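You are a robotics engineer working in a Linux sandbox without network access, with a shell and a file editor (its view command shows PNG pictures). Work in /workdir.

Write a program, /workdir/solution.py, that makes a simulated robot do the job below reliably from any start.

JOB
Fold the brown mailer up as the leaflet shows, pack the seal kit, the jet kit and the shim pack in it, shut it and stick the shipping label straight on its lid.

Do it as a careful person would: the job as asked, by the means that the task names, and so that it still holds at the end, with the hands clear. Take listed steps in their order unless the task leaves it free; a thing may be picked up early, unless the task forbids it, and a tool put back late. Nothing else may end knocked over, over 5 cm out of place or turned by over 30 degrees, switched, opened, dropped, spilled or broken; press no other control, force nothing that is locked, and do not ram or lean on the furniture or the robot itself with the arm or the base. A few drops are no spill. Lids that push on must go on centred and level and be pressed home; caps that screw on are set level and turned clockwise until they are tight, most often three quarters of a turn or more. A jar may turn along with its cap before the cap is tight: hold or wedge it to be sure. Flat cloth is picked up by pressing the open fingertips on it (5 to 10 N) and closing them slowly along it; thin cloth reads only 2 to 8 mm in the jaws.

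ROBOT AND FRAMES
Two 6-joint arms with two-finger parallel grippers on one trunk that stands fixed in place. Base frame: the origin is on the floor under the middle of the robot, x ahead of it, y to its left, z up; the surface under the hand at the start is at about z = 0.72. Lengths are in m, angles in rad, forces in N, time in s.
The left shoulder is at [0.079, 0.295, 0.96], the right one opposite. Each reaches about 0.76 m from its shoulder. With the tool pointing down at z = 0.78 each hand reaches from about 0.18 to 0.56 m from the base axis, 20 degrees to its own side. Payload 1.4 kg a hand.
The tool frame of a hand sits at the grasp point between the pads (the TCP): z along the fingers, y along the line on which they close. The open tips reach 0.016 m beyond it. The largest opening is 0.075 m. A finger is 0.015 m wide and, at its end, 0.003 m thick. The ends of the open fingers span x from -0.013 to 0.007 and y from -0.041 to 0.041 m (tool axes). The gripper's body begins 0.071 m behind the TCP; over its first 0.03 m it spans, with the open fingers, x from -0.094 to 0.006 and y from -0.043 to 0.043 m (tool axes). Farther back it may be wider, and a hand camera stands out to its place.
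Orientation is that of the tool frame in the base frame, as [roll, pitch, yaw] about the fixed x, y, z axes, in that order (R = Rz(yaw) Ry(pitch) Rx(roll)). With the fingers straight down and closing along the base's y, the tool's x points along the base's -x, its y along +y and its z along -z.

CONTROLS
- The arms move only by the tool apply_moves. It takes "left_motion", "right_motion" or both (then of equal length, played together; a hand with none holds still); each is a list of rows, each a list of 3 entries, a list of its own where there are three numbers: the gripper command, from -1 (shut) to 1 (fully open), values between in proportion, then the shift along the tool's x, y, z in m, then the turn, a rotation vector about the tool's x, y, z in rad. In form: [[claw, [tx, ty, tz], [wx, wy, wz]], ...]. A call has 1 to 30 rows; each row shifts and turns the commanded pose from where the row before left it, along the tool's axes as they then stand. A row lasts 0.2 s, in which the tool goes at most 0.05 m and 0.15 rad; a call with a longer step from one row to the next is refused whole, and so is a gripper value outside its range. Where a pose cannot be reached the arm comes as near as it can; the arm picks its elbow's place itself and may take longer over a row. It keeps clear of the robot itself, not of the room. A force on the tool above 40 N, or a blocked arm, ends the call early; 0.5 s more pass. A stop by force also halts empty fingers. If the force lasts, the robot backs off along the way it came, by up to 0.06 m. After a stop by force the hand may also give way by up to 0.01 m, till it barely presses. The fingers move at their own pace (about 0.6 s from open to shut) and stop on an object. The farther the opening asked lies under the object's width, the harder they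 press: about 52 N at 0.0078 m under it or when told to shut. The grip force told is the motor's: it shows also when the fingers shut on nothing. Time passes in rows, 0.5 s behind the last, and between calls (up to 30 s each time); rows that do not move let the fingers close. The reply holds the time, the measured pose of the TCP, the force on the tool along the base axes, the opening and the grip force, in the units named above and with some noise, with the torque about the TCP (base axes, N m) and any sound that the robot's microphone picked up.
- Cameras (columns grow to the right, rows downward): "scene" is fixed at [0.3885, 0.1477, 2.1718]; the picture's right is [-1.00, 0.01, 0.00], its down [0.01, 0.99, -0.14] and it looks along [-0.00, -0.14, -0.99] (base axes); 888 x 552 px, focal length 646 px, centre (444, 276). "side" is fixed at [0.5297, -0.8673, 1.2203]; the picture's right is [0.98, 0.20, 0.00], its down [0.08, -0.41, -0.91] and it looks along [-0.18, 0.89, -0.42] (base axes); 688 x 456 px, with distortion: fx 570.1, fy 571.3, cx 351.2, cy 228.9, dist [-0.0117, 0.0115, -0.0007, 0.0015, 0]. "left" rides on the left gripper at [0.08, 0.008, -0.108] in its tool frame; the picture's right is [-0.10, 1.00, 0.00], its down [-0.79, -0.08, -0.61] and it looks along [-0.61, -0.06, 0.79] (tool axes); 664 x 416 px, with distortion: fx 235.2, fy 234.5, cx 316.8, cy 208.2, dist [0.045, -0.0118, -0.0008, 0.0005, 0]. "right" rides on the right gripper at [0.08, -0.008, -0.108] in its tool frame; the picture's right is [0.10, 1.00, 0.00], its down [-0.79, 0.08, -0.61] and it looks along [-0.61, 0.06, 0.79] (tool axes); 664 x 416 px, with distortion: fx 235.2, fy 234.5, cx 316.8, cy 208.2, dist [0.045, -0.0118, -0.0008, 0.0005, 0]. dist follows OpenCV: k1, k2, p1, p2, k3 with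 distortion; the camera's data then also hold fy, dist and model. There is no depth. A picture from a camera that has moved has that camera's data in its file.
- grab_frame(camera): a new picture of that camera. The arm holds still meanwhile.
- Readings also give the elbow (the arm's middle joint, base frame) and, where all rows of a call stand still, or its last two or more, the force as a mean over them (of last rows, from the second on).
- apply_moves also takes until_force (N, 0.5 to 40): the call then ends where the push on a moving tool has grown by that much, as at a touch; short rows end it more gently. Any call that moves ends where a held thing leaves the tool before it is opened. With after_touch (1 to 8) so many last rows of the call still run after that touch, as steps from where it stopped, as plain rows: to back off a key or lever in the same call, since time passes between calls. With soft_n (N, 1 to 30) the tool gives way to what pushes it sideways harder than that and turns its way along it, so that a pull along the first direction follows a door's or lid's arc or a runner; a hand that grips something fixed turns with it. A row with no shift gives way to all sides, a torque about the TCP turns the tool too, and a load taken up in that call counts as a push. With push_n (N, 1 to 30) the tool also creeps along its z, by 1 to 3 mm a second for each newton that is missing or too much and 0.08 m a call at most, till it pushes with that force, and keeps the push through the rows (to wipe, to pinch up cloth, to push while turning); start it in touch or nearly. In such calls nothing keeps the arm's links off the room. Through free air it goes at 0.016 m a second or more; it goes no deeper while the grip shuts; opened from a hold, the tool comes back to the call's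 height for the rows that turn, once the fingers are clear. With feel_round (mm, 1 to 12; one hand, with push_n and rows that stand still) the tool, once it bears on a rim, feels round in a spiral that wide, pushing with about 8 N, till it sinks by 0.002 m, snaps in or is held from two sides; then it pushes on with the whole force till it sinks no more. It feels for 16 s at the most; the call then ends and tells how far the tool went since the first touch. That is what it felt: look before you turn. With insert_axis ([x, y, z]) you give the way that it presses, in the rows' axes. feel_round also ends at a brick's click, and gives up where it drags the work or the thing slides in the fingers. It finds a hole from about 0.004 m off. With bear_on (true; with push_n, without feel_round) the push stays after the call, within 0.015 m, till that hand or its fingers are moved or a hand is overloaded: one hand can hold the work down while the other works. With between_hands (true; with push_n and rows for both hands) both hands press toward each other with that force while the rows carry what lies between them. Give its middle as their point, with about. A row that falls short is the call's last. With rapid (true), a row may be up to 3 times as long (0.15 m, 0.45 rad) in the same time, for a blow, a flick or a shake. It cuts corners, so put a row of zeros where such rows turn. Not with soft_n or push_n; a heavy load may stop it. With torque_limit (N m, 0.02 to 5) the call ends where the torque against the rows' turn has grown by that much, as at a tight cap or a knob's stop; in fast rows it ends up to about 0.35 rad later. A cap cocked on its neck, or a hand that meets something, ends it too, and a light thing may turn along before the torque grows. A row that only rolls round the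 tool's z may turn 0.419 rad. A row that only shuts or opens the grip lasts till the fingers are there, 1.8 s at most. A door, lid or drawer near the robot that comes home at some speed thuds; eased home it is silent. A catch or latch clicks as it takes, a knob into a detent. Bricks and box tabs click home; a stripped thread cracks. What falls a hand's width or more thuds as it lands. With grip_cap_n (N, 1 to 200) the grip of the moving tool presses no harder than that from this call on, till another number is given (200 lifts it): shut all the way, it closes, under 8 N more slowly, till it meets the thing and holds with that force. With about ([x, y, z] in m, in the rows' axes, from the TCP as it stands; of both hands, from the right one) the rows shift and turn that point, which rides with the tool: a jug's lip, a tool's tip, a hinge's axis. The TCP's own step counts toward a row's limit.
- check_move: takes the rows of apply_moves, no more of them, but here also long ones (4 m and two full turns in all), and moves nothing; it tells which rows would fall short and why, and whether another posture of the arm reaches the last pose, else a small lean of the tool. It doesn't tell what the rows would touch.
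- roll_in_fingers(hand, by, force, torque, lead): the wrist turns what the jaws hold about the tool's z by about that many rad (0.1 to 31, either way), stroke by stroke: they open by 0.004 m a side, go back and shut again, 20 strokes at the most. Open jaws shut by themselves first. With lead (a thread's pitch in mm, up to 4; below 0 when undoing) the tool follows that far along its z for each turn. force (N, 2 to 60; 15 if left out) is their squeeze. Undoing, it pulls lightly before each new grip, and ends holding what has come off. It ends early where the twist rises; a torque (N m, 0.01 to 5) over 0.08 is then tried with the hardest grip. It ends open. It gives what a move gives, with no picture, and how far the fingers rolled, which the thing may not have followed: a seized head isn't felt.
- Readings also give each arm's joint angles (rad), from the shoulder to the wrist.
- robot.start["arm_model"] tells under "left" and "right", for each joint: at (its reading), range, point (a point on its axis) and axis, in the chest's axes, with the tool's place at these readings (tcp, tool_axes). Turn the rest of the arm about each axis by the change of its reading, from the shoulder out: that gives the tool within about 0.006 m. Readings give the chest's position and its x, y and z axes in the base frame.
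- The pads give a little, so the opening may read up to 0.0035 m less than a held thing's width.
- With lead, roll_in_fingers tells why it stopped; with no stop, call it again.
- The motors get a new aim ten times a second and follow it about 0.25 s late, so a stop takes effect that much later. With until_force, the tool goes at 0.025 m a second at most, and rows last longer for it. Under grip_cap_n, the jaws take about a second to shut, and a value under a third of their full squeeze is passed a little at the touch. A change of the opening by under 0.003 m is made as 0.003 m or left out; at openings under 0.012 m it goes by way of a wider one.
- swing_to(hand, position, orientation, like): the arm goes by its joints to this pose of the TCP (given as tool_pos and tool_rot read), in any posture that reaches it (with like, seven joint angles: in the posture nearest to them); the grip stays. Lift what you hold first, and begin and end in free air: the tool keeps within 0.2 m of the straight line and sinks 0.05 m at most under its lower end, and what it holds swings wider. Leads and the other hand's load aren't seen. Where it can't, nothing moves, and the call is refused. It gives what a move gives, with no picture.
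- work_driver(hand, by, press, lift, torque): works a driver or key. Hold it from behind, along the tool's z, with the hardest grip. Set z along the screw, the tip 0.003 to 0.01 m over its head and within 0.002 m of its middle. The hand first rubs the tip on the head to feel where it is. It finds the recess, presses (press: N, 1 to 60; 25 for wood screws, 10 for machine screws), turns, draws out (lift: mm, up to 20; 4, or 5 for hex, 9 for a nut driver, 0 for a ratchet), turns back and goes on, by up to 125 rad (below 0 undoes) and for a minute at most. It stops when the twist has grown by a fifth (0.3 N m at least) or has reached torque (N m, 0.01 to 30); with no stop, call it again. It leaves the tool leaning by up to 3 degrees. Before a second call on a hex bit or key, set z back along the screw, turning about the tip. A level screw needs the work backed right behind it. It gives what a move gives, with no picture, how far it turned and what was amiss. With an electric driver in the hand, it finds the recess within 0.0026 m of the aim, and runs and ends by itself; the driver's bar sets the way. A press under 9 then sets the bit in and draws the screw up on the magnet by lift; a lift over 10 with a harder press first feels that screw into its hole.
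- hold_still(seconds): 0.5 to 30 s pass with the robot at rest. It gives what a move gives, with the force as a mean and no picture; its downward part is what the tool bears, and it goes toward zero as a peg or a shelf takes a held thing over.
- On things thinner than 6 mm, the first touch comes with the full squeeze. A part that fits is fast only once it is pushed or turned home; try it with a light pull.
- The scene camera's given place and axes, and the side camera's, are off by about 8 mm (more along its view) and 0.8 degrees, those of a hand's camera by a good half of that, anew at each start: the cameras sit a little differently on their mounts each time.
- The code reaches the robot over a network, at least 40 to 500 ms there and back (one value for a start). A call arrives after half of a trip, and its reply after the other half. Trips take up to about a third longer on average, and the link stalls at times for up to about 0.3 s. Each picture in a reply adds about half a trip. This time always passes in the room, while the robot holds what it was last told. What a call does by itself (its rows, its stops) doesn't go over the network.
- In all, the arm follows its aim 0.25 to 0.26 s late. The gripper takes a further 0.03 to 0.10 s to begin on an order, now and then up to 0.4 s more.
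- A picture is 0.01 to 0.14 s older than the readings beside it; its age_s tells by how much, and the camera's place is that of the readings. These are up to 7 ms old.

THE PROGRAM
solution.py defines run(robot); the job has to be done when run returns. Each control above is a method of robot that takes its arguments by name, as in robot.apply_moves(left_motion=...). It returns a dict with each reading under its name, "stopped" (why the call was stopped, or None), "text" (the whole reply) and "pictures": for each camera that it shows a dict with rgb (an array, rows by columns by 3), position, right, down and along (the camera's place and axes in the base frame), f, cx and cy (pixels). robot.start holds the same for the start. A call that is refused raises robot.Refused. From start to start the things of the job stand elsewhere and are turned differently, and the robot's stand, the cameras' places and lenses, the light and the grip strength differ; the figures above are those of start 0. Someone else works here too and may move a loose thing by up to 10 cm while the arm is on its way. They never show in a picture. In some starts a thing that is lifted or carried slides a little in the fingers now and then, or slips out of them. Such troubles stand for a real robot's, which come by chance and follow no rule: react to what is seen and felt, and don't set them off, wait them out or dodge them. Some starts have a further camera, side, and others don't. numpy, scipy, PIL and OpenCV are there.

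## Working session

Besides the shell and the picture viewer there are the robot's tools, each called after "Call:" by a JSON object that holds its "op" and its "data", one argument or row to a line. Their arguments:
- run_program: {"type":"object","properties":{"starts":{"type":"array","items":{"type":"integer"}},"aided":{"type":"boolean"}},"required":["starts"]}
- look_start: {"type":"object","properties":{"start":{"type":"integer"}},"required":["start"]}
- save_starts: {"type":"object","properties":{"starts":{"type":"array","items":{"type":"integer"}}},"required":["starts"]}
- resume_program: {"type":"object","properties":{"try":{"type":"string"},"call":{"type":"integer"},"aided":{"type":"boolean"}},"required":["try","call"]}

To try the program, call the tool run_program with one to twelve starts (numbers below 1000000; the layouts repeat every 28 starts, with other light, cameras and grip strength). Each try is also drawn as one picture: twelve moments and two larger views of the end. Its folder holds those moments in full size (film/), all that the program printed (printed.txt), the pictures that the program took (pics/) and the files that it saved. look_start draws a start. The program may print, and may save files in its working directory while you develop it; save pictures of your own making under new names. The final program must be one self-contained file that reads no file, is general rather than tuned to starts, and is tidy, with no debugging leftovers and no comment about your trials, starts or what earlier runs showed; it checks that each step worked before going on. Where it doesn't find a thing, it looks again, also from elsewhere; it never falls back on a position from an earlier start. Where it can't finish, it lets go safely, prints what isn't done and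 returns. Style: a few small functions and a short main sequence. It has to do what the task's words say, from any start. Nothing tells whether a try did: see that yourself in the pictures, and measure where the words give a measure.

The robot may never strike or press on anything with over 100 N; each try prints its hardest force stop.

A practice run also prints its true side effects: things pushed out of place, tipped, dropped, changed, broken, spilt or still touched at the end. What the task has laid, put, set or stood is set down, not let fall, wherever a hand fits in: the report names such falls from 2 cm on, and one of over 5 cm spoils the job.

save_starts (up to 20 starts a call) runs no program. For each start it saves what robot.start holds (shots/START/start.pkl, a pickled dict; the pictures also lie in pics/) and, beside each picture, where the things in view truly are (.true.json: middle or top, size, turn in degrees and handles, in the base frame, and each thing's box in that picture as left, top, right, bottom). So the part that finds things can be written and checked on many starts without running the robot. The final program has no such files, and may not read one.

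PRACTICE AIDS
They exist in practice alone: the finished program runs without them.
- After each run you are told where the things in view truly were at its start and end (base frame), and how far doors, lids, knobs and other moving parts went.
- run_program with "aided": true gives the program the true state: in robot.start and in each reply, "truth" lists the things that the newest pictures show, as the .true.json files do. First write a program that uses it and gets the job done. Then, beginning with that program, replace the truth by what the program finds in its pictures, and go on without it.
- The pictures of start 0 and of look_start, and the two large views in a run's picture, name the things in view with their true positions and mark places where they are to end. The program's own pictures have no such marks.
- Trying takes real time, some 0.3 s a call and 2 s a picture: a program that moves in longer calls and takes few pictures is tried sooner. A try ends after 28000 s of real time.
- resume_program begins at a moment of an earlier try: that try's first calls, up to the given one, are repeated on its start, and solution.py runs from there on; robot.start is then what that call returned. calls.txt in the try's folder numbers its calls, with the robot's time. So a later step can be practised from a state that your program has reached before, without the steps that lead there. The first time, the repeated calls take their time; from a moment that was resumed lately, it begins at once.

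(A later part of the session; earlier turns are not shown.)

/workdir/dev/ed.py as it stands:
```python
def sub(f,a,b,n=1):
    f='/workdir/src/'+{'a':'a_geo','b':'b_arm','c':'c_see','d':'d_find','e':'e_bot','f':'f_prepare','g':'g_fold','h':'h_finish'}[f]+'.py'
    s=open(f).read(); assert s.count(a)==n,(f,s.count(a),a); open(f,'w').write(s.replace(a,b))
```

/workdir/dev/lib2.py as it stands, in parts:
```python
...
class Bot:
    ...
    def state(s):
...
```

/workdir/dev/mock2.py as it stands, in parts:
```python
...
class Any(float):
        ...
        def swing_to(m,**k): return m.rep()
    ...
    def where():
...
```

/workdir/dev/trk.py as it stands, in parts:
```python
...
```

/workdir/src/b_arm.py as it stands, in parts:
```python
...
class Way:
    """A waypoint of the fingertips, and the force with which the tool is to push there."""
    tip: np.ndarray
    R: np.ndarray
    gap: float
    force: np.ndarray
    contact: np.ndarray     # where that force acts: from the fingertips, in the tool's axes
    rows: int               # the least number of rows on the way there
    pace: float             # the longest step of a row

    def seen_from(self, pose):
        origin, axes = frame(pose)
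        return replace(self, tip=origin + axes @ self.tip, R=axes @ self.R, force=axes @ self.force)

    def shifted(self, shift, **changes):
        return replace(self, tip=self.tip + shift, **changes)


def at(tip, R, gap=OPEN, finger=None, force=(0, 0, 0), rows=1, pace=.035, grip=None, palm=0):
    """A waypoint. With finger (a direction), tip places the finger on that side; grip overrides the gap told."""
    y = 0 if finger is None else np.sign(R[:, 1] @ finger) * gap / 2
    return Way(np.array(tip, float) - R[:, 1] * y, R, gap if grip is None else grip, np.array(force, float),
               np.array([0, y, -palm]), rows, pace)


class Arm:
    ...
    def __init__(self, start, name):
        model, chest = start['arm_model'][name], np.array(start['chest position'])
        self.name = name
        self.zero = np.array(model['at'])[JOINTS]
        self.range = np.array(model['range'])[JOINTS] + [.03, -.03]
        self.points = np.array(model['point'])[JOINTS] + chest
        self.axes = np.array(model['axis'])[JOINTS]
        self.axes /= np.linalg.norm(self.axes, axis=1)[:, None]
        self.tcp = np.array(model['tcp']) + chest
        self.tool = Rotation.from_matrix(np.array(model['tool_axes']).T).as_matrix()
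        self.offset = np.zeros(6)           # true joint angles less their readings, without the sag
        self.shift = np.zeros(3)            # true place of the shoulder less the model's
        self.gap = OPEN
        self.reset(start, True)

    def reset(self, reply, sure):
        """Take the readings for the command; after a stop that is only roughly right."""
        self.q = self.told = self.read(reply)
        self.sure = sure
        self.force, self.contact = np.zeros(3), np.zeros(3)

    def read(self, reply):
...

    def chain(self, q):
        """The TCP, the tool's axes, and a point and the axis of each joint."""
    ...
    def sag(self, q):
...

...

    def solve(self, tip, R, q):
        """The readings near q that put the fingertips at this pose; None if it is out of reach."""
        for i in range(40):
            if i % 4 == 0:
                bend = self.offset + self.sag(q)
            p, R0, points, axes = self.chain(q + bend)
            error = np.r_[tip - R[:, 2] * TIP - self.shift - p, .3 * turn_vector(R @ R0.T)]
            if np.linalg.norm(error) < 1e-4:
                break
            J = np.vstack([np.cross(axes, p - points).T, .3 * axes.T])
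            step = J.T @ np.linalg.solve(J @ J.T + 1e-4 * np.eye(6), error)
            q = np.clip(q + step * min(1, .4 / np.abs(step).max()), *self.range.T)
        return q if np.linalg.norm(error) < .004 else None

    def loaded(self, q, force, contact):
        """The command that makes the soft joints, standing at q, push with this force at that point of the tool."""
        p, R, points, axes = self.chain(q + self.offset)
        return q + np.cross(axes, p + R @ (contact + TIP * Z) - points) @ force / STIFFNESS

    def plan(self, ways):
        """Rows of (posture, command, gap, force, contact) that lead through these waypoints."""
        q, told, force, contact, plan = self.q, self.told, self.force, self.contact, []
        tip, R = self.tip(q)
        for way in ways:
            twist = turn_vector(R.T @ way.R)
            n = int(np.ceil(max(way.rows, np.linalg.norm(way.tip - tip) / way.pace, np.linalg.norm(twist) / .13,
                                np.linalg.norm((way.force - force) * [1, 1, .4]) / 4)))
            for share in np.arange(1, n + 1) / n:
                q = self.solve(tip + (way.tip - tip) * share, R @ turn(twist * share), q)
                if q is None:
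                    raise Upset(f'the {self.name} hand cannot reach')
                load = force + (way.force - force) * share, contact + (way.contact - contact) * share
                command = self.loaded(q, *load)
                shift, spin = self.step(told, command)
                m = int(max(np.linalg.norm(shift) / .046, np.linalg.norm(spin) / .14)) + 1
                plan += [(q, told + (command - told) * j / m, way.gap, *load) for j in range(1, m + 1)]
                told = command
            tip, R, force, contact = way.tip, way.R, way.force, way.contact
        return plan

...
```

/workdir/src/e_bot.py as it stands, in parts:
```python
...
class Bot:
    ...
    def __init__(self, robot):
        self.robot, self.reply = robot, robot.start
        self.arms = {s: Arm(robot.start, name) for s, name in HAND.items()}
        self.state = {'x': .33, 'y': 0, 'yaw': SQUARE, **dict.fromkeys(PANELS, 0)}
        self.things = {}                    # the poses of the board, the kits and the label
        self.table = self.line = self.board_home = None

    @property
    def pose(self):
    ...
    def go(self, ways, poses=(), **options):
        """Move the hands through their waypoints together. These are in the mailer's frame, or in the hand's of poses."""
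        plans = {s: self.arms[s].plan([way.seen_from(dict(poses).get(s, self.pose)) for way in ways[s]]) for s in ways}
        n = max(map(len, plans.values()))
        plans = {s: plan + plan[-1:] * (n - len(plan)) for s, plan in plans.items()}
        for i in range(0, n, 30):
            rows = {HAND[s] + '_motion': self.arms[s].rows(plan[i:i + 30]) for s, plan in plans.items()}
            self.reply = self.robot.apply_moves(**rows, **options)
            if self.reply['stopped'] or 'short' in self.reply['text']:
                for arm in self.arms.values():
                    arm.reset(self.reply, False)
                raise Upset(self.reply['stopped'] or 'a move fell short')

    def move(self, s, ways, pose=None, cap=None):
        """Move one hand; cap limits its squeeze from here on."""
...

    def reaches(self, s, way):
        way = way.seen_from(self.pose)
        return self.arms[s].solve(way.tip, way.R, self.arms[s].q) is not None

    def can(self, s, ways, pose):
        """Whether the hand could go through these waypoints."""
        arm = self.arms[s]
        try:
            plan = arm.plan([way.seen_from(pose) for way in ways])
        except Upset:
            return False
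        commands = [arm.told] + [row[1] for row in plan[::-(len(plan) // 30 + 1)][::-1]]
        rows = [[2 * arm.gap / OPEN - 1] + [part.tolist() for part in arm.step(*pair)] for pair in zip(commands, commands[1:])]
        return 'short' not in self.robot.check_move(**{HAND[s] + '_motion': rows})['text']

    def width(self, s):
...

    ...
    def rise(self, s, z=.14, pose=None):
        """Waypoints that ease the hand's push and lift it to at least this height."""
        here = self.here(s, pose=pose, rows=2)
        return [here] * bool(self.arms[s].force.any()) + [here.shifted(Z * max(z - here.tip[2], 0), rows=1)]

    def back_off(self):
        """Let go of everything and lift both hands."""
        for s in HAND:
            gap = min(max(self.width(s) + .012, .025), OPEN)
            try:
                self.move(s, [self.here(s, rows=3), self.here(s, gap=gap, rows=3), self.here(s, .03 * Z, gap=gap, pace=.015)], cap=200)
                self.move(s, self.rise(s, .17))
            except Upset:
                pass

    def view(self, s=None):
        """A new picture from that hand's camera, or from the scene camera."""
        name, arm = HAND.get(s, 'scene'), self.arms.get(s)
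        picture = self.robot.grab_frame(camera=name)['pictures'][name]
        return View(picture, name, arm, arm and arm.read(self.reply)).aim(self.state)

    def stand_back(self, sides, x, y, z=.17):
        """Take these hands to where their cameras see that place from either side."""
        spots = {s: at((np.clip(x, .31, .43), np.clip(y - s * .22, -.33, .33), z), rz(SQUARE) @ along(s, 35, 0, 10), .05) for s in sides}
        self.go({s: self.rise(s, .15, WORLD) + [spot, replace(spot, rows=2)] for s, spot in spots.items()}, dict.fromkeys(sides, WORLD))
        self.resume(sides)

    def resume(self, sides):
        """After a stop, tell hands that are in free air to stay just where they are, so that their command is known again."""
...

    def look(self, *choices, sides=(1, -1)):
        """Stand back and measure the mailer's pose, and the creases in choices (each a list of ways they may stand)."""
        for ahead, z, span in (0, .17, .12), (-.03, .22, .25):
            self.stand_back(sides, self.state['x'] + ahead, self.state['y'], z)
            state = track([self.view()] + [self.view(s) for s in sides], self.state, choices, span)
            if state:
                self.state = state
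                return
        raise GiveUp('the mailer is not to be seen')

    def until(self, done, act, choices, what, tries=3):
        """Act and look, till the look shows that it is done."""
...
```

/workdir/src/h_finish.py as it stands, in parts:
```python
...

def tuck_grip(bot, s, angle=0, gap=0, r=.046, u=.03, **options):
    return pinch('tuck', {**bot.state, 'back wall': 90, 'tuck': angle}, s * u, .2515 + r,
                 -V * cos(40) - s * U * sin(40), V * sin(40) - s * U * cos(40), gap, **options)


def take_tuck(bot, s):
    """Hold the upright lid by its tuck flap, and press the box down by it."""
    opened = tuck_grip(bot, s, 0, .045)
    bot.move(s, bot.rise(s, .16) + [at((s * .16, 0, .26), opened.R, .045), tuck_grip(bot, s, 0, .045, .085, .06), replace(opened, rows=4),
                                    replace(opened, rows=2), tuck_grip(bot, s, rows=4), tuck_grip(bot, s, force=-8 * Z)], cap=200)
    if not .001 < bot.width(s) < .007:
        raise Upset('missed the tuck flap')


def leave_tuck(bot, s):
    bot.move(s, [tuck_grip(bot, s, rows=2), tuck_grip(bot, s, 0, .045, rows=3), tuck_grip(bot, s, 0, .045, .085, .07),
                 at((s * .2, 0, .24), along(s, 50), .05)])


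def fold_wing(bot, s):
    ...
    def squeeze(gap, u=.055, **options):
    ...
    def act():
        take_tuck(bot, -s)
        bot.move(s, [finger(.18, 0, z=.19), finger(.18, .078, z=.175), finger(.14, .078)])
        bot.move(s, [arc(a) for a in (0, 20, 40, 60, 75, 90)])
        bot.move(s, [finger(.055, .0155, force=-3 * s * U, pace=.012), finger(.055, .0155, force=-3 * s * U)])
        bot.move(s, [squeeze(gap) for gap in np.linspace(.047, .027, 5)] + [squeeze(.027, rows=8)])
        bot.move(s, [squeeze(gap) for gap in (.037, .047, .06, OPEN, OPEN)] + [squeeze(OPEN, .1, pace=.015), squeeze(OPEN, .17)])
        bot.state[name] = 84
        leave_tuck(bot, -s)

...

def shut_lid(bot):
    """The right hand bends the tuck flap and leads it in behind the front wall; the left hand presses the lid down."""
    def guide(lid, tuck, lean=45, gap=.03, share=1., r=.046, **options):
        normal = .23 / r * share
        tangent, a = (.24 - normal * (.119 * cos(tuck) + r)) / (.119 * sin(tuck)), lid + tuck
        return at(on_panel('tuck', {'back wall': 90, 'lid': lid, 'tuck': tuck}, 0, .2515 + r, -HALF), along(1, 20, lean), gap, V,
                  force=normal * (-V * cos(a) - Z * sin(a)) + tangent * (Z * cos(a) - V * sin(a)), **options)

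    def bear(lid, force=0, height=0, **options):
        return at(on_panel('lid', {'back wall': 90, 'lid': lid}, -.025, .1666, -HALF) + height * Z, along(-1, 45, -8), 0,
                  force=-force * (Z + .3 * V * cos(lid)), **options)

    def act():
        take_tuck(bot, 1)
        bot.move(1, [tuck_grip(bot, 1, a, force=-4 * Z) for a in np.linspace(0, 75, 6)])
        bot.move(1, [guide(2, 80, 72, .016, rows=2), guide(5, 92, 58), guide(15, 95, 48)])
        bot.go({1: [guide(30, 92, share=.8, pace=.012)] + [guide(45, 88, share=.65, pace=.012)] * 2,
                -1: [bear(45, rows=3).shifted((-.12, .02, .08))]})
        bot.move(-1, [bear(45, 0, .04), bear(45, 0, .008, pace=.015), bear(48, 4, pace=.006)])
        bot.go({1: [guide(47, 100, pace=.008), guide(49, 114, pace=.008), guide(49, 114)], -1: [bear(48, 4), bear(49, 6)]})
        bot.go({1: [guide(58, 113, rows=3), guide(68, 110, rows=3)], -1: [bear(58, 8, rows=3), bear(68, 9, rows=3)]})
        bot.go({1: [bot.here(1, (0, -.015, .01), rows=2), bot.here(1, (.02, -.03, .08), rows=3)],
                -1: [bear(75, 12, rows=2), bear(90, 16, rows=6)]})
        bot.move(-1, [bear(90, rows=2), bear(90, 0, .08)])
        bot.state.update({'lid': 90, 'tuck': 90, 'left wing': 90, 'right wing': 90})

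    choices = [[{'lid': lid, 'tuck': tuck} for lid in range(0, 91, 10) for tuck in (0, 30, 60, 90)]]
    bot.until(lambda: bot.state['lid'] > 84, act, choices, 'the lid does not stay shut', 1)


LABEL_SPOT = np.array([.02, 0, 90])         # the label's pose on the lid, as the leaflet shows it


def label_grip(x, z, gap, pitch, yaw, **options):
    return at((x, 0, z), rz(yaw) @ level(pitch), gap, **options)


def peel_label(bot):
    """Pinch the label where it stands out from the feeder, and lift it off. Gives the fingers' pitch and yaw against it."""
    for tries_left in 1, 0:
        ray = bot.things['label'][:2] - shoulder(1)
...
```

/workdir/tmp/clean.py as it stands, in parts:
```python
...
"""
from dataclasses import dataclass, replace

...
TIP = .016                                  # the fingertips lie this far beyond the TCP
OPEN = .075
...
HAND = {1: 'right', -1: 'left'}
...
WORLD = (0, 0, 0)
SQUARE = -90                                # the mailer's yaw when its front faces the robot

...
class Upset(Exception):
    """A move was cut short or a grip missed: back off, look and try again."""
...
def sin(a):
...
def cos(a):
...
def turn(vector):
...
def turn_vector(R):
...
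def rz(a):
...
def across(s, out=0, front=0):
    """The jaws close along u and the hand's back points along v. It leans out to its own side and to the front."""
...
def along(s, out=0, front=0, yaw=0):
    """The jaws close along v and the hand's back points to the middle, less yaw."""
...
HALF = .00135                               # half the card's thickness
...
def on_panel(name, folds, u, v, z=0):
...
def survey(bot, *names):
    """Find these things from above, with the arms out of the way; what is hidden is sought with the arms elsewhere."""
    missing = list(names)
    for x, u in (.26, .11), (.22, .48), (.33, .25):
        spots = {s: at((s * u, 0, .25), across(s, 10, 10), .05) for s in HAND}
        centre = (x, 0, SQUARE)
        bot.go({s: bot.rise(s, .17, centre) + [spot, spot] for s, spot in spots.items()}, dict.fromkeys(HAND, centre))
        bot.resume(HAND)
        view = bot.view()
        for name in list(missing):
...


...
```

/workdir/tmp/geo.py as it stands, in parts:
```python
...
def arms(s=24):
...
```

```bash
cd /workdir; cat src/c_see.py; python dev/trk.py 077_start18 33 | cut -c1-200; ls tmp/trk*
```

```text
# ---------------------------------------------------------------- seeing

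class View:
    """A picture, freed of distortion, with its camera. A hand's camera is placed by its arm's readings."""

    def __init__(self, picture, name, arm=None, q=None):
        self.name, self.arm = name, arm
        self.lens = np.array([[picture['f'], 0, picture['cx'] - .5],
                              [0, picture.get('fy', picture['f']), picture['cy'] - .5], [0, 0, 1]])
        rgb = np.ascontiguousarray(picture['rgb'])
        if 'dist' in picture:
            rgb = cv2.undistort(rgb, self.lens, np.array(picture['dist']))
        self.rgb = cv2.GaussianBlur(rgb.astype(np.float32), (0, 0), .6)
        self.tint = np.log((self.rgb[..., 0] + 10) / (self.rgb[..., 1] + 10))
        self.shade = np.log(self.rgb[..., 0] + 10)
        self.card = np.clip((self.tint - .04) / .05, 0, 1) - np.clip((-.08 - self.tint) / .08, 0, 1)
        self.p = np.array(picture['position'])
        self.R = np.array([picture[k] for k in ('right', 'down', 'along')]).T
        if arm:
            p, R = arm.chain(q)[:2]
            self.p, self.R, self.q = R.T @ (self.p - p) - TIP * Z, R.T @ self.R, q + arm.sag(q)

    def aim(self, state):
        """Set the camera's true pose from the corrections in state."""
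        fix = corrections(state, self.name)
        T = turn(np.radians(fix[3:6]))
        if self.arm:
            p, R = self.arm.chain(self.q + np.radians(fix[6:12]))[:2]
            self.eye, self.axes = fix[:3] + p + R @ (TIP * Z + T @ (self.p + fix[12:])), R @ T @ self.R
        else:
            self.eye, self.axes = fix[:3] + self.p, T @ self.R
        return self

    def rays(self, pixels):
        return np.c_[pixels, np.ones(len(pixels))] @ np.linalg.inv(self.lens).T @ self.axes.T

    def project(self, points):
        d = (points - self.eye) @ self.axes
        return np.clip(d[..., :2] / np.maximum(d[..., 2:], .005), -9, 9) * self.lens[[0, 1], [0, 1]] + self.lens[:2, 2]

    def mask(self, polygons):
        return fill(self.tint.shape, [self.project(polygon) for polygon in polygons])


def corrections(state, name):
    """Of a camera: shift (3) and turn (3); of a hand's also its arm's joint offsets (6) and its mount's shift (3)."""
    return np.array([state.get((name, i), 0) for i in range(15)])


def fill(shape, polygons):
    mask = np.zeros(shape, np.float32)
    for polygon in polygons:
        cv2.fillPoly(mask, [np.round(polygon * 16).astype(np.int32)], 1, cv2.LINE_8, 4)
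    return mask


def sample(image, pixels):
    return cv2.remap(image, pixels.astype(np.float32), None, cv2.INTER_LINEAR)


def search(view, image, polygons, pose, span, yaws, cell=.004, height=0., border=0):
    """The pose within span of this one at which the polygons cover the most of image, and their mean cover.

    With a border (in cells), what lies in that band around them counts against the pose.
    """
    def flat(points):
        return (view.eye + (points - view.eye) * (view.eye[2] - TABLE - height) / (view.eye[2] - points[:, 2:]))[:, :2]
    shapes = [[(flat(place(p, (*pose[:2], yaw))) - pose[:2]) / cell for p in polygons] for yaw in yaws]
    r, n = int(max(np.abs(p).max() for shape in shapes for p in shape)) + border + 2, int(span / cell)
    steps = np.arange(-r - n, r + n + 1) * cell
    grid = np.stack(np.broadcast_arrays(pose[0] + steps, pose[1] + steps[:, None], TABLE + height), -1)
    top, best = sample(image, view.project(grid)), (-np.inf,)
    for yaw, shape in zip(yaws, shapes):
        mask = fill((2 * r + 1,) * 2, [p + r for p in shape])
        disc = cv2.getStructuringElement(cv2.MORPH_ELLIPSE, (2 * border + 1,) * 2)
        _, score, _, (i, j) = cv2.minMaxLoc(cv2.matchTemplate(top, 2 * mask - cv2.dilate(mask, disc), cv2.TM_CCORR))
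        best = max(best, (score, score / mask.sum(), pose[0] + (i - n) * cell, pose[1] + (j - n) * cell, yaw))
    return np.array(best[2:]), best[1]


def mount_shift(views):
    """How far a hand's camera sits from its nominal place, told by where its pictures show the open fingertips."""
    view, apexes, pixels = views[0], np.array([(.0053, -.0397, 0), (.0053, .0397, 0)]), []
    view.eye, view.axes = view.p, view.R
    for column, row in np.round(view.project(apexes)).astype(int):
        light = np.max([v.rgb[row - 24:row + 28, column - 24:column + 25, 1] for v in views], 0)
        low, high = np.percentile(light, [3, 60])
        dark = np.clip(1.5 - 2 * (light - low) / (high - low), 0, 1)
        width = dark.sum(1)
        above = np.flatnonzero(width[:-5] < 2)
        if not len(above) or width[above[-1] + 1] < 2:
            return np.zeros(3)
        i = above[-1]
        pixels.append((column - 24 + np.average(np.arange(49), weights=dark[i + 1:i + 5].sum(0)),
                       row - 24 + i + (2 - width[i]) / (width[i + 1] - width[i])))
    across = np.vstack([np.cross(ray, np.eye(3)) for ray in view.rays(np.array(pixels))])
    return np.linalg.lstsq(across, (across * np.repeat(apexes - view.p, 3, 0)).sum(1), rcond=None)[0]


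def pose_of(state):
    return np.array([state['x'], state['y'], state['yaw']])


def rim_points(state, shift=0):
    R, t = map(np.array, zip(*panel_frames(state).values()))
    return place(np.einsum('nij,nj->ni', R[RIM_PANEL], RIM_POINT + shift) + t[RIM_PANEL], pose_of(state))


def silhouette(view, state):
    return view.mask([place(outline, pose_of(state)) for outline in outlines(state)])


def edges(view, state, reach):
    """Where the picture shows the mailer's silhouette against the green table, within reach pixels of the model.

    Gives the numbers of the rim points found, their normals in the picture and their places along them.
    """
    a = view.aim(state).project(rim_points(state))
    way, out, up = (view.project(rim_points(state, shift)) - a
                    for shift in (RIM_WAY * .001, np.cross(RIM_WAY, Z) * .001, Z * HALF))
    normal = way[:, ::-1] * [1, -1] / (np.linalg.norm(way, axis=1)[:, None] + 1e-9)
    normal *= np.sign((normal * out).sum(1))[:, None]
    edge = a + normal * np.abs((normal * up).sum(1))[:, None]
    free = sample(silhouette(view, state), (edge + normal * 2.5)[:, None])[:, 0] < .1
    steps = np.arange(-reach - 4, reach + 4.1, .5)
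    tint = sample(view.tint, edge[:, None] + normal[:, None] * steps[:, None])
    windows = np.lib.stride_tricks.sliding_window_view(tint, 17, 1)
    inside, outside = windows[..., :5].mean(-1), windows[..., -5:].mean(-1)
    drop = windows[..., 6:8].mean(-1) - windows[..., 9:11].mean(-1)
    drop = np.where((inside > .06) & (outside < -.12), drop / (1 + .5 * np.abs(steps[8:-8]) / reach), 0)
    i = np.flatnonzero(free & (drop.max(1) > .05))
    j = drop[i].argmax(1)
    share = np.clip((windows[i, j, 4:13] - outside[i, j, None]) / (inside - outside)[i, j, None], 0, 1)
    return i, normal[i], (a[i] * normal[i]).sum(1) + steps[j + 4] + (share.sum(1) - .5) / 2


def fit(views, state, spread, reaches):
    """Adjust the entries of state named in spread (their likely errors) till the model's edges lie on the pictures'.

    Gives the new state and how many edge points agree with it in each view.
    """
    keys, sigma, first, x = list(spread), np.array(list(spread.values())), dict(state), np.zeros(len(spread))

    def moved(x):
        return {**first, **{key: first.get(key, 0) + change for key, change in zip(keys, x * sigma)}}

    def misses(x):
        state = moved(x)
        points = rim_points(state)
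        return [(view.aim(state).project(points[i]) * normal).sum(1) - seen for view, (i, normal, seen) in zip(views, found)]

    for reach in reaches:
        found = [edges(view, moved(x), reach) for view in views]
        miss = np.concatenate(misses(x))
        J = np.array([np.concatenate(misses(x + step * .01)) - miss for step in np.eye(len(x))]).T / .01
        change = np.zeros(len(x))
        for width in np.array([.6, .4, .25, .2, .2]) * reach:
            weighted = J.T / (1 + ((miss + J @ change) / width) ** 2) / 6
            change = -np.linalg.solve(weighted @ J + np.eye(len(x)), weighted @ miss + x)
        x = x + change
    return moved(x), [int((np.abs(miss) < 1.5).sum()) for miss in misses(x)]


33 err [-2.  2.]/0.1 l 90>8(6) t 90>7(52) 1.2s
tmp/trk0.png
tmp/trk1.png
tmp/trk10.png
tmp/trk11.png
tmp/trk12.png
tmp/trk13.png
tmp/trk14.png
tmp/trk15.png
tmp/trk16.png
tmp/trk17.png
tmp/trk18.png
tmp/trk19.png
tmp/trk2.png
tmp/trk20.png
tmp/trk21.png
tmp/trk22.png
tmp/trk23.png
tmp/trk24.png
tmp/trk25.png
tmp/trk26.png
tmp/trk3.png
tmp/trk33.png
tmp/trk4.png
tmp/trk5.png
tmp/trk6.png
tmp/trk7.png
tmp/trk8.png
tmp/trk9.png
```

View /workdir/tmp/trk33.png

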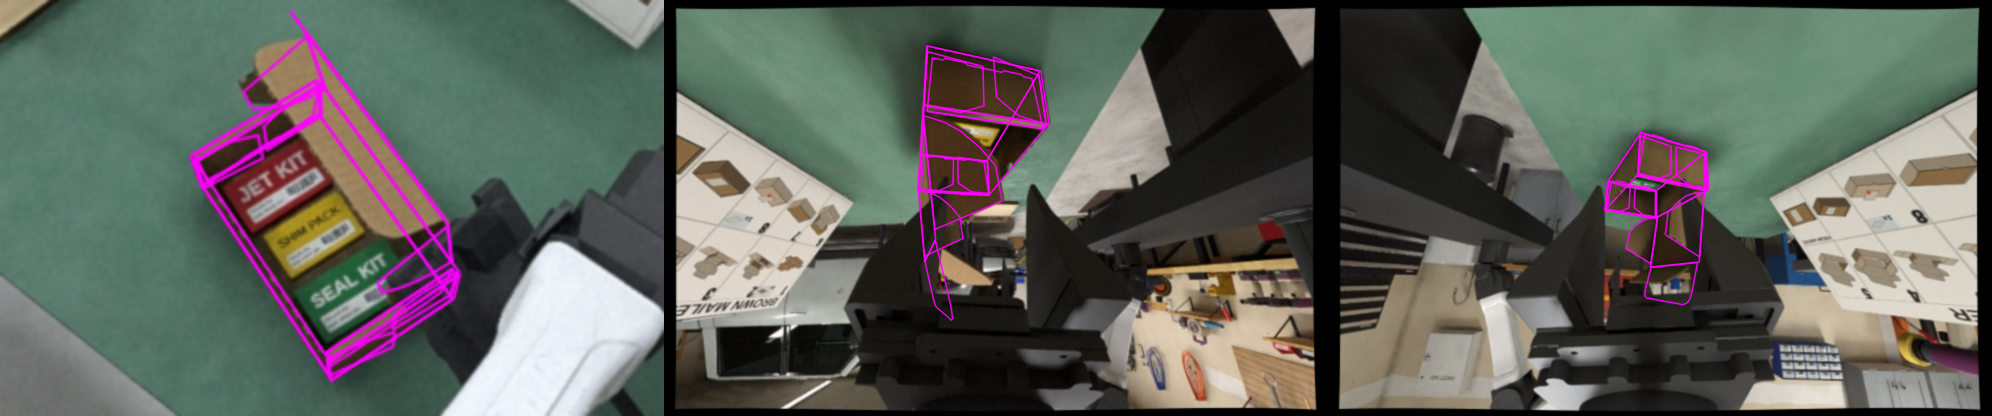

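```bash
cd /workdir/dev; cat > /tmp/e1.py <<'EOF'
from ed import sub
sub('a', "from dataclasses import", "from contextlib import suppress\nfrom dataclasses import")
sub('b', """    pace: float             # the longest step of a row
""", """    pace: float             # the longest step of a row
    give: float             # how far the tool may be turned from R where the arm cannot do better
""")
sub('b', "pace=.035, grip=None, palm=0):", "pace=.035, grip=None, palm=0, give=8):")
sub('b', "np.array([0, y, -palm]), rows, pace)", "np.array([0, y, -palm]), rows, pace, give)")
sub('b', """        self.reset(start, True)

    def reset(self, reply, sure):
        \"\"\"Take the readings for the command; after a stop that is only roughly right.\"\"\"
        self.q = self.told = self.read(reply)
        self.sure = sure
""", """        self.reset(start)

    def reset(self, reply):
        \"\"\"Take the readings for the command.\"\"\"
        self.q = self.told = self.read(reply)
""")
s = open('../src/b_arm.py').read()
a, b = s.index("    def solve("), s.index("    def loaded(")
s = s[:a] + '''    def solve(self, tip, R, q, give):
        """The readings near q that put the fingertips there, turned no more than give from R; None if there are none."""
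        def step(J):
            return np.linalg.solve(J.T @ J + 3e-5 * np.eye(6), J.T @ np.r_[miss, .04 * twist])

        for i in range(40):
            if i % 4 == 0:
                bend = self.offset + self.sag(q)
            p, R0, points, axes = self.chain(q + bend)
            p = p + R0[:, 2] * TIP
            miss, twist = tip - self.shift - p, turn_vector(R @ R0.T)
            J = np.vstack([np.cross(axes, p - points).T, .04 * axes.T])
            change = step(J)
            change = step(J * (np.where(change > 0, self.range[:, 1] - q, q - self.range[:, 0]) > 1e-6))
            if np.abs(change).max() < 3e-4:
                break
            q = np.clip(q + change * min(1, .3 / np.abs(change).max()), *self.range.T)
        return q if np.linalg.norm(miss) < give / 2500 and np.linalg.norm(twist) < np.radians(give) else None

''' + s[b:]
open('../src/b_arm.py', 'w').write(s)
sub('b', "R @ turn(twist * share), q)", "R @ turn(twist * share), q, way.give if share == 1 else FREE)")
sub('a', "SQUARE = -90 ", "FREE = 35                                   # how far a hand in free air may be turned from what is asked\nSQUARE = -90 ")
sub('e', """                for arm in self.arms.values():
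                    arm.reset(self.reply, False)
                raise Upset(self.reply['stopped'] or 'a move fell short')
""", """                reason = self.reply['stopped'] or 'a move fell short'
                self.stay()
                raise Upset(reason)

    def stay(self):
        \"\"\"A stop changes both arms' commands: tell them to stay just where they are, so that these are known again.\"\"\"
        for arm in self.arms.values():
            position, orientation, joints = (self.reply[f'{arm.name}_{key}'] for key in ('tool_pos', 'tool_rot', 'joint angles'))
            arm.reset(self.reply)
            with suppress(self.robot.Refused):
                self.reply = self.robot.swing_to(hand=arm.name, position=position, orientation=orientation, like=joints)
""")
sub('e', """        n = max(map(len, plans.values()))
""", """        n, self.busy = max(map(len, plans.values())), next(iter(ways))
""")
sub('e', """        self.table = self.line = self.board_home = None
""", """        self.table = self.line = self.board_home = None
        self.busy = 1                       # the hand that moved last
""")
sub('e', "solve(way.tip, way.R, self.arms[s].q) is not None", "solve(way.tip, way.R, self.arms[s].q, 1) is not None")
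sub('e', "plan = arm.plan([way.seen_from(pose) for way in ways])", "plan = arm.plan([replace(way, give=2).seen_from(pose) for way in ways])")
sub('e', "here = self.here(s, pose=pose, rows=2)", "here = self.here(s, pose=pose, rows=2, give=FREE)")
s = open('../src/e_bot.py').read()
a, b = s.index("    def back_off("), s.index("    def view(")
s = s[:a] + '''    def back_off(self):
        """Let go of everything, draw the fingers out the way they point and lift both hands."""
        for s in self.busy, -self.busy:
            here = self.here(s, rows=3, give=FREE)
            opened = replace(here, gap=min(1.5 * self.width(s) + .02, OPEN))
            with suppress(Upset):
                self.move(s, [here, opened, opened.shifted(-.07 * here.R[:, 2], pace=.015)], cap=200)
            with suppress(Upset):
                self.move(s, self.rise(s, .17))

''' + s[b:]
a, b = s.index("    def stand_back("), s.index("    def look(")
s = s[:a] + '''    def travel(self, spots):
        """Take the hands to these waypoints of the base frame, keeping as high as the start or the end."""
        ways = {s: self.rise(s, spot.tip[2], WORLD) for s, spot in spots.items()}
        for s, spot in spots.items():
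            spot = replace(spot, give=FREE)
            ways[s] += [spot.shifted((ways[s][-1].tip - spot.tip) * Z), replace(spot, rows=2)]
        self.go(ways, dict.fromkeys(spots, WORLD))

    def stand_back(self, sides, x, y, z=.17):
        """Take these hands to where their cameras see that place from either side."""
        self.travel({s: at((np.clip(x, .31, .43), np.clip(y - s * .22, -.33, .33), z), rz(SQUARE) @ along(s, 35, 0, 10), .05)
                     for s in sides})

''' + s[b:]
open('../src/e_bot.py', 'w').write(s)
sub('f', """        spots = {s: at((s * u, 0, .25), across(s, 10, 10), .05) for s in HAND}
        centre = (x, 0, SQUARE)
        bot.go({s: bot.rise(s, .17, centre) + [spot, spot] for s, spot in spots.items()}, dict.fromkeys(HAND, centre))
        bot.resume(HAND)
""", """        bot.travel({s: at((x, -s * u, .25), rz(SQUARE) @ across(s, 10, 10), .05) for s in HAND})
""")
# wings and lid
sub('h', "def tuck_grip(bot, s, angle=0, gap=0, r=.046, u=.03, **options):", "def tuck_grip(bot, s, angle=0, gap=0, r=.044, u=.012, **options):")
sub('h', "tuck_grip(bot, s, 0, .045, .085, .06)", "tuck_grip(bot, s, 0, .045, .085, .045)")
sub('h', "tuck_grip(bot, s, 0, .045, .085, .07)", "tuck_grip(bot, s, 0, .045, .085, .055)")
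sub('h', """        bot.move(s, [squeeze(gap) for gap in np.linspace(.047, .027, 5)] + [squeeze(.027, rows=8)])
        bot.move(s, [squeeze(gap) for gap in (.037, .047, .06, OPEN, OPEN)] + [squeeze(OPEN, .1, pace=.015), squeeze(OPEN, .17)])
""", """        for gap, rows in (.047, 1), (.04, 1), (.033, 1), (.027, 6), (.04, 2), (.06, 2), (OPEN, 2):
            with suppress(Upset):           # the robot stops whenever the wing slips on the finger
                bot.move(s, [squeeze(gap, rows=rows)])
        bot.move(s, [squeeze(OPEN, .1, pace=.015), squeeze(OPEN, .17)])
""")
s = open('../src/h_finish.py').read()
a, b = s.index("def shut_lid("), s.index("LABEL_SPOT =")
s = s[:a] + '''def shut_lid(bot):
    """The right hand bends the tuck flap and leads it in behind the front wall; the left hand presses the lid down."""
    def guide(lid, tuck, lean=45, gap=.03, share=1., height=0, r=.044, **options):
        normal = .23 / r * share
        tangent, a = (.24 * bool(share) - normal * (.119 * cos(tuck) + r)) / (.119 * sin(tuck)), lid + tuck
        tip = on_panel('tuck', {'back wall': 90, 'lid': lid, 'tuck': tuck}, .012, .2515 + r, -HALF - height)
        return at(tip, along(1, 20, lean), gap, V, **options,
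                  force=normal * (-V * cos(a) - Z * sin(a)) + tangent * (Z * cos(a) - V * sin(a)))

    def bear(lid, force=0, height=0, **options):
        return at(on_panel('lid', {'back wall': 90, 'lid': lid}, -.015, .1666, -HALF) + height * Z, along(-1, 45, -8), 0,
                  force=-force * (Z + .3 * V * cos(lid)), **options)

    def act():
        lid, tuck = bot.state['lid'], bot.state['tuck']
        if tuck < 30:
            take_tuck(bot, 1)
            bot.state['tuck'] = 55
            bot.move(1, [tuck_grip(bot, 1, a, force=-4 * Z) for a in np.linspace(0, 75, 6)])
            bot.move(1, [guide(2, 80, 72, .016, rows=2), guide(5, 92, 58), guide(15, 95, 48)])
        else:
            over = guide(lid, tuck, share=0, height=.035)
            bot.move(1, bot.rise(1, over.tip[2]) + [over, guide(lid, tuck, share=0, height=.004, pace=.012), guide(lid + 5, 90, share=.8)])
        bot.move(1, [guide(max(lid, 30), 92, share=.8, pace=.012)] + [guide(45, 88, share=.65, pace=.012)] * 2)
        bot.state['lid'] = 45
        bot.look([{'lid': 45, 'tuck': 88}, {'lid': 35, 'tuck': 88}, {'lid': 10, 'tuck': 55}], sides=(-1,))
        bot.state['tuck'] = 55
        if bot.state['lid'] < 30:
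            raise Upset('the tuck flap slipped off the finger')
        bot.move(-1, [bear(45, rows=3).shifted((-.12, .02, .08)), bear(45, 0, .04), bear(45, 0, .008, pace=.015), bear(48, 4, pace=.006)])
        bot.go({1: [guide(47, 100, pace=.008), guide(49, 114, pace=.008), guide(49, 114)], -1: [bear(48, 4), bear(49, 6)]})
        bot.go({1: [guide(58, 113, rows=3), guide(68, 110, rows=3)], -1: [bear(58, 8, rows=3), bear(68, 9, rows=3)]})
        bot.go({1: [bot.here(1, (0, -.015, .01), rows=2), bot.here(1, (.02, -.03, .08), rows=3)],
                -1: [bear(75, 12, rows=2), bear(90, 16, rows=6)]})
        bot.move(-1, [bear(90, rows=2), bear(90, 0, .08)])
        bot.state.update({'lid': 90, 'tuck': 90, 'left wing': 90, 'right wing': 90})

    choices = [[{'lid': lid, 'tuck': 55 if lid < 65 else 90} for lid in range(0, 91, 5)]]
    bot.until(lambda: bot.state['lid'] > 84, act, choices, 'the lid does not stay shut', 4)


''' + s[b:]
open('../src/h_finish.py', 'w').write(s)
EOF
python /tmp/e1.py; cd ..; grep -n "sure\|\.solve(\|resume" src/*.py dev/mock2.py | cut -c1-160; wc -l dev/mock2.py; cat dev/mock2.py | head -120
```

```text
src/b_arm.py:47:    def reset(self, reply, sure):
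src/b_arm.py:50:        self.sure = sure
src/b_arm.py:87:            step = J.T @ np.linalg.solve(J @ J.T + 1e-4 * np.eye(6), error)
src/b_arm.py:105:                q = self.solve(tip + (way.tip - tip) * share, R @ turn(twist * share), q)
src/c_see.py:159:            change = -np.linalg.solve(weighted @ J + np.eye(len(x)), weighted @ miss + x)
src/e_bot.py:47:        return self.arms[s].solve(way.tip, way.R, self.arms[s].q) is not None
src/e_bot.py:101:        self.resume(sides)
src/e_bot.py:103:    def resume(self, sides):
src/e_bot.py:105:        for arm in (self.arms[s] for s in sides if not self.arms[s].sure):
src/e_bot.py:111:        """Stand back and measure the mailer's pose, and the creases in choices (each a list of ways they may stand)."""
src/f_prepare.py:36:        bot.resume(HAND)
184 dev/mock2.py
"""dry run of src/*.py with ideal perception: reach and clearances.  usage: mock2.py starts [first step] [flags]"""
import sys, os, glob, traceback, io, contextlib, collections
sys.path[:0]=['/workdir/tmp','/workdir/dev']
os.environ['OMP_NUM_THREADS']='1'; os.environ['OPENBLAS_NUM_THREADS']='1'
import numpy as np, cv2
import util
X0F=[(0,1),(0,1),(0,0),(0,0),(0,0),(0,0),(1,0),(2,0),(2,0),(2,0),(3,0),(4,0)]
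X=np.load('/workdir/tmp/caps.npy')
def caps(arm,q,w):
    p,Rt,P,A=arm.chain(q); c5=p+Rt@[-.044,0,-.1663]
    F5=np.c_[A[4],np.cross(A[5],A[4]),A[5]]; F4=np.c_[A[4],A[3],np.cross(A[4],A[3])]
    e=(P[3]-P[2]); e-=A[3]*(e@A[3]); e/=np.linalg.norm(e); F3=np.c_[e,A[3],np.cross(e,A[3])]
    e=(P[2]-P[1]); e-=A[3]*(e@A[3]); e/=np.linalg.norm(e); F2=np.c_[e,A[3],np.cross(e,A[3])]
    ce=P[2]+A[3]*((P[3]-P[2])@A[3]); Fr=[(Rt,p),(F5,c5),(F4,c5),(F3,P[3]),(F2,ce)]
    a=[];b=[];r=[]
    for (f,m),v in zip(X0F,X):
        R,p=Fr[f]
        for s in((1,-1) if m else (1,)):
            o=np.array([0,w/2*m,0]); k=np.array([1,s,1]); a.append(p+R@((v[:3]+o)*k)); b.append(p+R@((v[3:6]+o)*k)); r.append(v[6])
    return np.array(a),np.array(b),np.array(r)
def segd(a,b):
    p,d1=a[0][:,None],(a[1]-a[0])[:,None]; q,d2=b[0][None],(b[1]-b[0])[None]; r=p-q
    A=(d1*d1).sum(-1); E=(d2*d2).sum(-1); F=(d2*r).sum(-1); C=(d1*r).sum(-1); B=(d1*d2).sum(-1)
    s=np.clip((B*F-C*E)/(A*E-B*B+1e-12),0,1); t=np.clip((B*s+F)/E,0,1); s=np.clip((B*t-C)/A,0,1)
    return np.linalg.norm(r+s[...,None]*d1-t[...,None]*d2,axis=-1)-a[2][:,None]-b[2][None]
def slab(c):
    t=np.linspace(0,1,9)[:,None,None]; P=c[0]+(c[1]-c[0])*t; dx=P[...,0]-.15; dz=P[...,2]-.82
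    return (np.where((dx<0)&(dz<0),np.maximum(dx,dz),np.hypot(np.maximum(dx,0),np.maximum(dz,0))).min(0)-c[2])[:-1]
def box(x,y,h,d=.012):
    g=[np.linspace(a,b,max(2,int((b-a)/d)+1)) for a,b in(x,y,h)]; P=np.stack(np.meshgrid(*g),-1).reshape(-1,3)
    return P[np.any([(P[:,i]==g[i][0])|(P[:,i]==g[i][-1]) for i in range(3)],0)]*[1,1,-1]
RIG={'body':np.r_[box((-.094,.006),(-.043,.043),(.087,.11)),box((-.075,-.015),(-.03,.03),(.11,.16))],'cam':np.r_[box((.068,.098),(-.022,.022),(.122,.152)),box((-.01,.07),(-.01,.01),(.135,.15))]}
_H={}
def hand(w):
    w=round(w,3)
    if w not in _H:
        o={'tip':[],'fing':[]}
        for h in np.arange(0,.086,.005):
            t=np.interp(h,[0,.025,.07],[.003,.007,.023]); x0=np.interp(h,[0,.055,.072,.085],[-.008,-.062,-.105,-.105])
            for x in np.linspace(x0,.004,int((.004-x0)/.008)+2):
                for y in(w/2,min(w/2+t,.046)): o['tip' if h<.026 else 'fing']+=[(x,y,-h),(x,-y,-h)]
        _H[w]={**{k:np.array(v) for k,v in o.items()},**RIG}
    return _H[w]
def cloud(arm,q,w):
    p,R=arm.tip(q); out={k:p+P@R.T for k,P in hand(w).items()}
    A,B,r=caps(arm,q+arm.offset,w); out['wrist']=np.concatenate([A[8:13]+(B[8:13]-A[8:13])*t for t in np.linspace(0,1,7)])
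    return out
def pdist(P,R,t,O):
    Q=(P-t)@R; O=O[:,:2]; E=np.roll(O,-1,0)-O
    D=Q[:,None,:2]-O[None]; s=np.clip((D*E).sum(-1)/(E*E).sum(-1),0,1); d=np.linalg.norm(D-s[...,None]*E,axis=-1).min(1)
    c=E[:,0]*D[...,1]-E[:,1]*D[...,0]; ins=(c>=0).all(1)|(c<=0).all(1)
    return np.hypot(np.where(ins,0,d),Q[:,2])-.00135
ab=lambda n:''.join(w[0] for w in n.split()) if ' ' in n else n
class Any(float):
    __lt__=__gt__=lambda s,o:True
    def __sub__(s,o): return 0
    def __add__(s,o): return .02
LINES=[f'{os.path.basename(f)[0]}{i+1}' for f in sorted(glob.glob('/workdir/src/*.py')) for i,_ in enumerate(open(f))]
def mock(n,card=False,show=None,hook=None,setup=False):
    g={'__name__':'sol'}; exec(compile(''.join(open(f).read() for f in sorted(glob.glob('/workdir/src/*.py'))),'sol','exec'),g)
    st=util.start(n); T=util.truth(n); rz,place=g['rz'],g['place']; warn=collections.OrderedDict(); cur=['']
    lab=T['shipping label']; W={'board':util.board(n),'label':np.array([*lab['centre'][:2],(lab['yaw']+180)%180-90])}
    rel={k:np.array([*(rz(-W['board'][2])@(np.array([*T[k]['centre'][:2],0])-[*W['board'][:2],0]))[:2],T[k]['yaw']-W['board'][2]]) for k in g['KITS']}
    packed={}
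    class Robot:
        class Refused(Exception): pass
        start=st; t=0; n=0; pics=0
        def rep(m):
            r=dict(st,stopped=None,text='')
            for a in bot.arms.values(): r[a.name+'_joint angles']=np.insert(a.q,2,0)
            return r
        def apply_moves(m,**k):
            m.t+=.2*len(k.get('left_motion') or k.get('right_motion'))+.8; m.n+=1
            for h in('left','right'):
                for row in k.get(h+'_motion') or []: assert np.linalg.norm(row[1])<=.05 and np.linalg.norm(row[2])<=.15 and -1<=row[0]<=1,row
            return m.rep()
        def swing_to(m,**k): return m.rep()
        def check_move(m,**k): m.n+=1; return m.rep()
        def grab_frame(m,camera): m.t+=.4; m.pics+=1; return st
        def hold_still(m,seconds): m.t+=seconds; return m.rep()
    robot=Robot(); Bot=g['Bot']; bot=Bot(robot); realview=bot.view(); V=g['View']
    Bot.width=lambda b,s:Any(b.arms[s].gap)
    def view(b,s=None): robot.grab_frame(''); return realview
    Bot.view=view
    m=T['brown mailer']; pose0=np.array([*m['centre'][:2],m['yaw']])
    g['search']=lambda *a,**k:(pose0,1); g['mount_shift']=lambda v:np.zeros(3); g['fit']=lambda v,state,*a:(state,[99]); g['track']=lambda v,state,*a:state
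    def board(): 
        if 'board' in bot.things: W['board']=bot.things['board']
        return W['board']
    g['find_board']=g['board_under_kits']=lambda *a:board()
    def kitpose(k):
        if k in packed: return np.array([*place((packed[k],0,0),bot.pose)[:2],bot.pose[2]+90])
        return np.array([*place((*rel[k][:2],0),board())[:2],(rel[k][2]+board()[2]+90)%180-90])
    g['find_kit']=lambda v,k,*a:kitpose(k)
    g['find_label']=lambda v,near,span,height=None:W['label'] if height is None else np.array(near)
    def wrapf(name,after):
        f=g[name]
        def h(*a,**k):
            r=f(*a,**k); after(*a,**k); return r
        g[name]=h
    wrapf('stow_kit',lambda b,kit,d:packed.update({kit:g['SLOTS'][kit]}))
    def pushed(b,s,hinge,out,*a):
        d=rz(b.state['yaw'])@out*-.008; b.state['x']+=d[0]; b.state['y']+=d[1]
    wrapf('straddle',pushed)
    def note(key,val):
        k=(cur[0],key); warn[k]=min(warn.get(k,(999,)),val)
    def where():
        fs=[f for f in traceback.extract_stack() if f.filename=='sol' and f.name not in('go','move','run','until','<lambda>','<listcomp>','<genexpr>')]
        return f'{fs[-1].name}:{LINES[fs[-1].lineno-1]}' if fs else '-'
    def watch(plans):
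        n=max(map(len,plans.values())); wh=where(); gaps={s:a.gap for s,a in bot.arms.items()}
        o,M=g['frame'](bot.pose); F=g['panel_frames'](bot.state)
        obst={'feeder':(W['label'],(-.022,.097),(-.06,.06),.075),'board':(board(),(-.12,.12),(-.065,.065),.028)}
        for i in range(n):
            row={s:plans[s][min(i,len(plans[s])-1)] if s in plans else (a.q,a.told,a.gap) for s,a in bot.arms.items()}
            c={s:caps(a,row[s][1],gaps[s]) for s,a in bot.arms.items()}; D=segd(c[1],c[-1])
            if D.min()<.012: note((wh,'arms'),(round(D.min()*1000),f'{i}/{n}',*map(int,np.unravel_index(D.argmin(),D.shape))))
            for s in plans:
                if i>=len(plans[s]): continue
                D=slab(c[s])Traceback (most recent call last):
  File "/tmp/e1.py", line 1, in <module>
    from ed import sub
ModuleNotFoundError: No module named 'ed'
```

```bash
cd /workdir/dev; PYTHONPATH=. python /tmp/e1.py; cd ..; grep -n "sure\b" src/*.py | cut -c1-100; cat dev/mockall; (time dev/mockall) 2>&1 | cut -c1-200 | grep -v "roll_side.*board" | tail -40
```

```text
src/e_bot.py:120:        """Stand back and measure the mailer's pose, and the creases in choices (ea
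#!/bin/bash
cd /workdir; (python dev/mock2.py "*range(14)" $@ > tmp/m1.txt & python dev/mock2.py "*range(14,28)" $@ > tmp/m2.txt; wait); cat tmp/m1.txt tmp/m2.txt | awk '/^start/{s=$2; t=t" "s $3; next}{print s, $0}END{print t}' | cut -c1-400 | sort -k2,2n -k3,3 -s
 0:t=788 1:t=776 2:t=784 3:t=785 4:t=781 5:t=780 6:t=790 7:t=791 8:t=787 9:t=793 10:t=785 11:t=770 12:t=785 13:t=791 14:t=782 15:t=790 16:t=802 17:t=786 18:t=769 19:t=786 20:t=785 21:t=784 22:t=788 23
23:   2 drag:f162 slab 33 -1 10/12 7
25:   6 overfold_front_wall:g181 arms 12 4/5 8 5
0:   6 overfold_front_wall:g185 arms 12 3/10 8 5
1:   6 overfold_front_wall:g185 arms 11 3/10 8 5
3:   6 overfold_front_wall:g185 arms 11 3/10 8 5
6:   6 overfold_front_wall:g185 arms 11 3/10 8 5
7:   6 overfold_front_wall:g185 arms 10 3/10 8 5
13:   6 overfold_front_wall:g185 arms 11 3/10 8 5
15:   6 overfold_front_wall:g185 arms 11 3/10 8 5
17:   6 overfold_front_wall:g185 arms 11 3/10 8 5
21:   6 overfold_front_wall:g185 arms 11 3/10 8 5
24:   6 overfold_front_wall:g185 arms 11 3/10 8 5
25:   6 overfold_front_wall:g185 arms 9 2/10 8 5
8:   15 peel_label:h190 slab 33 1 19/37 9
19:   15 peel_label:h190 slab 31 1 19/37 9
23:   15 stick_label:h225 arms 10 4/31 5 1
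23:   15 stick_label:h229 arms 4 2/6 8 12

real	2m35.437s
user	5m3.694s
sys	0m0.975s
```

```bash
cd /workdir; dev/build "OPT.update()"
```

```text
(no output)
```

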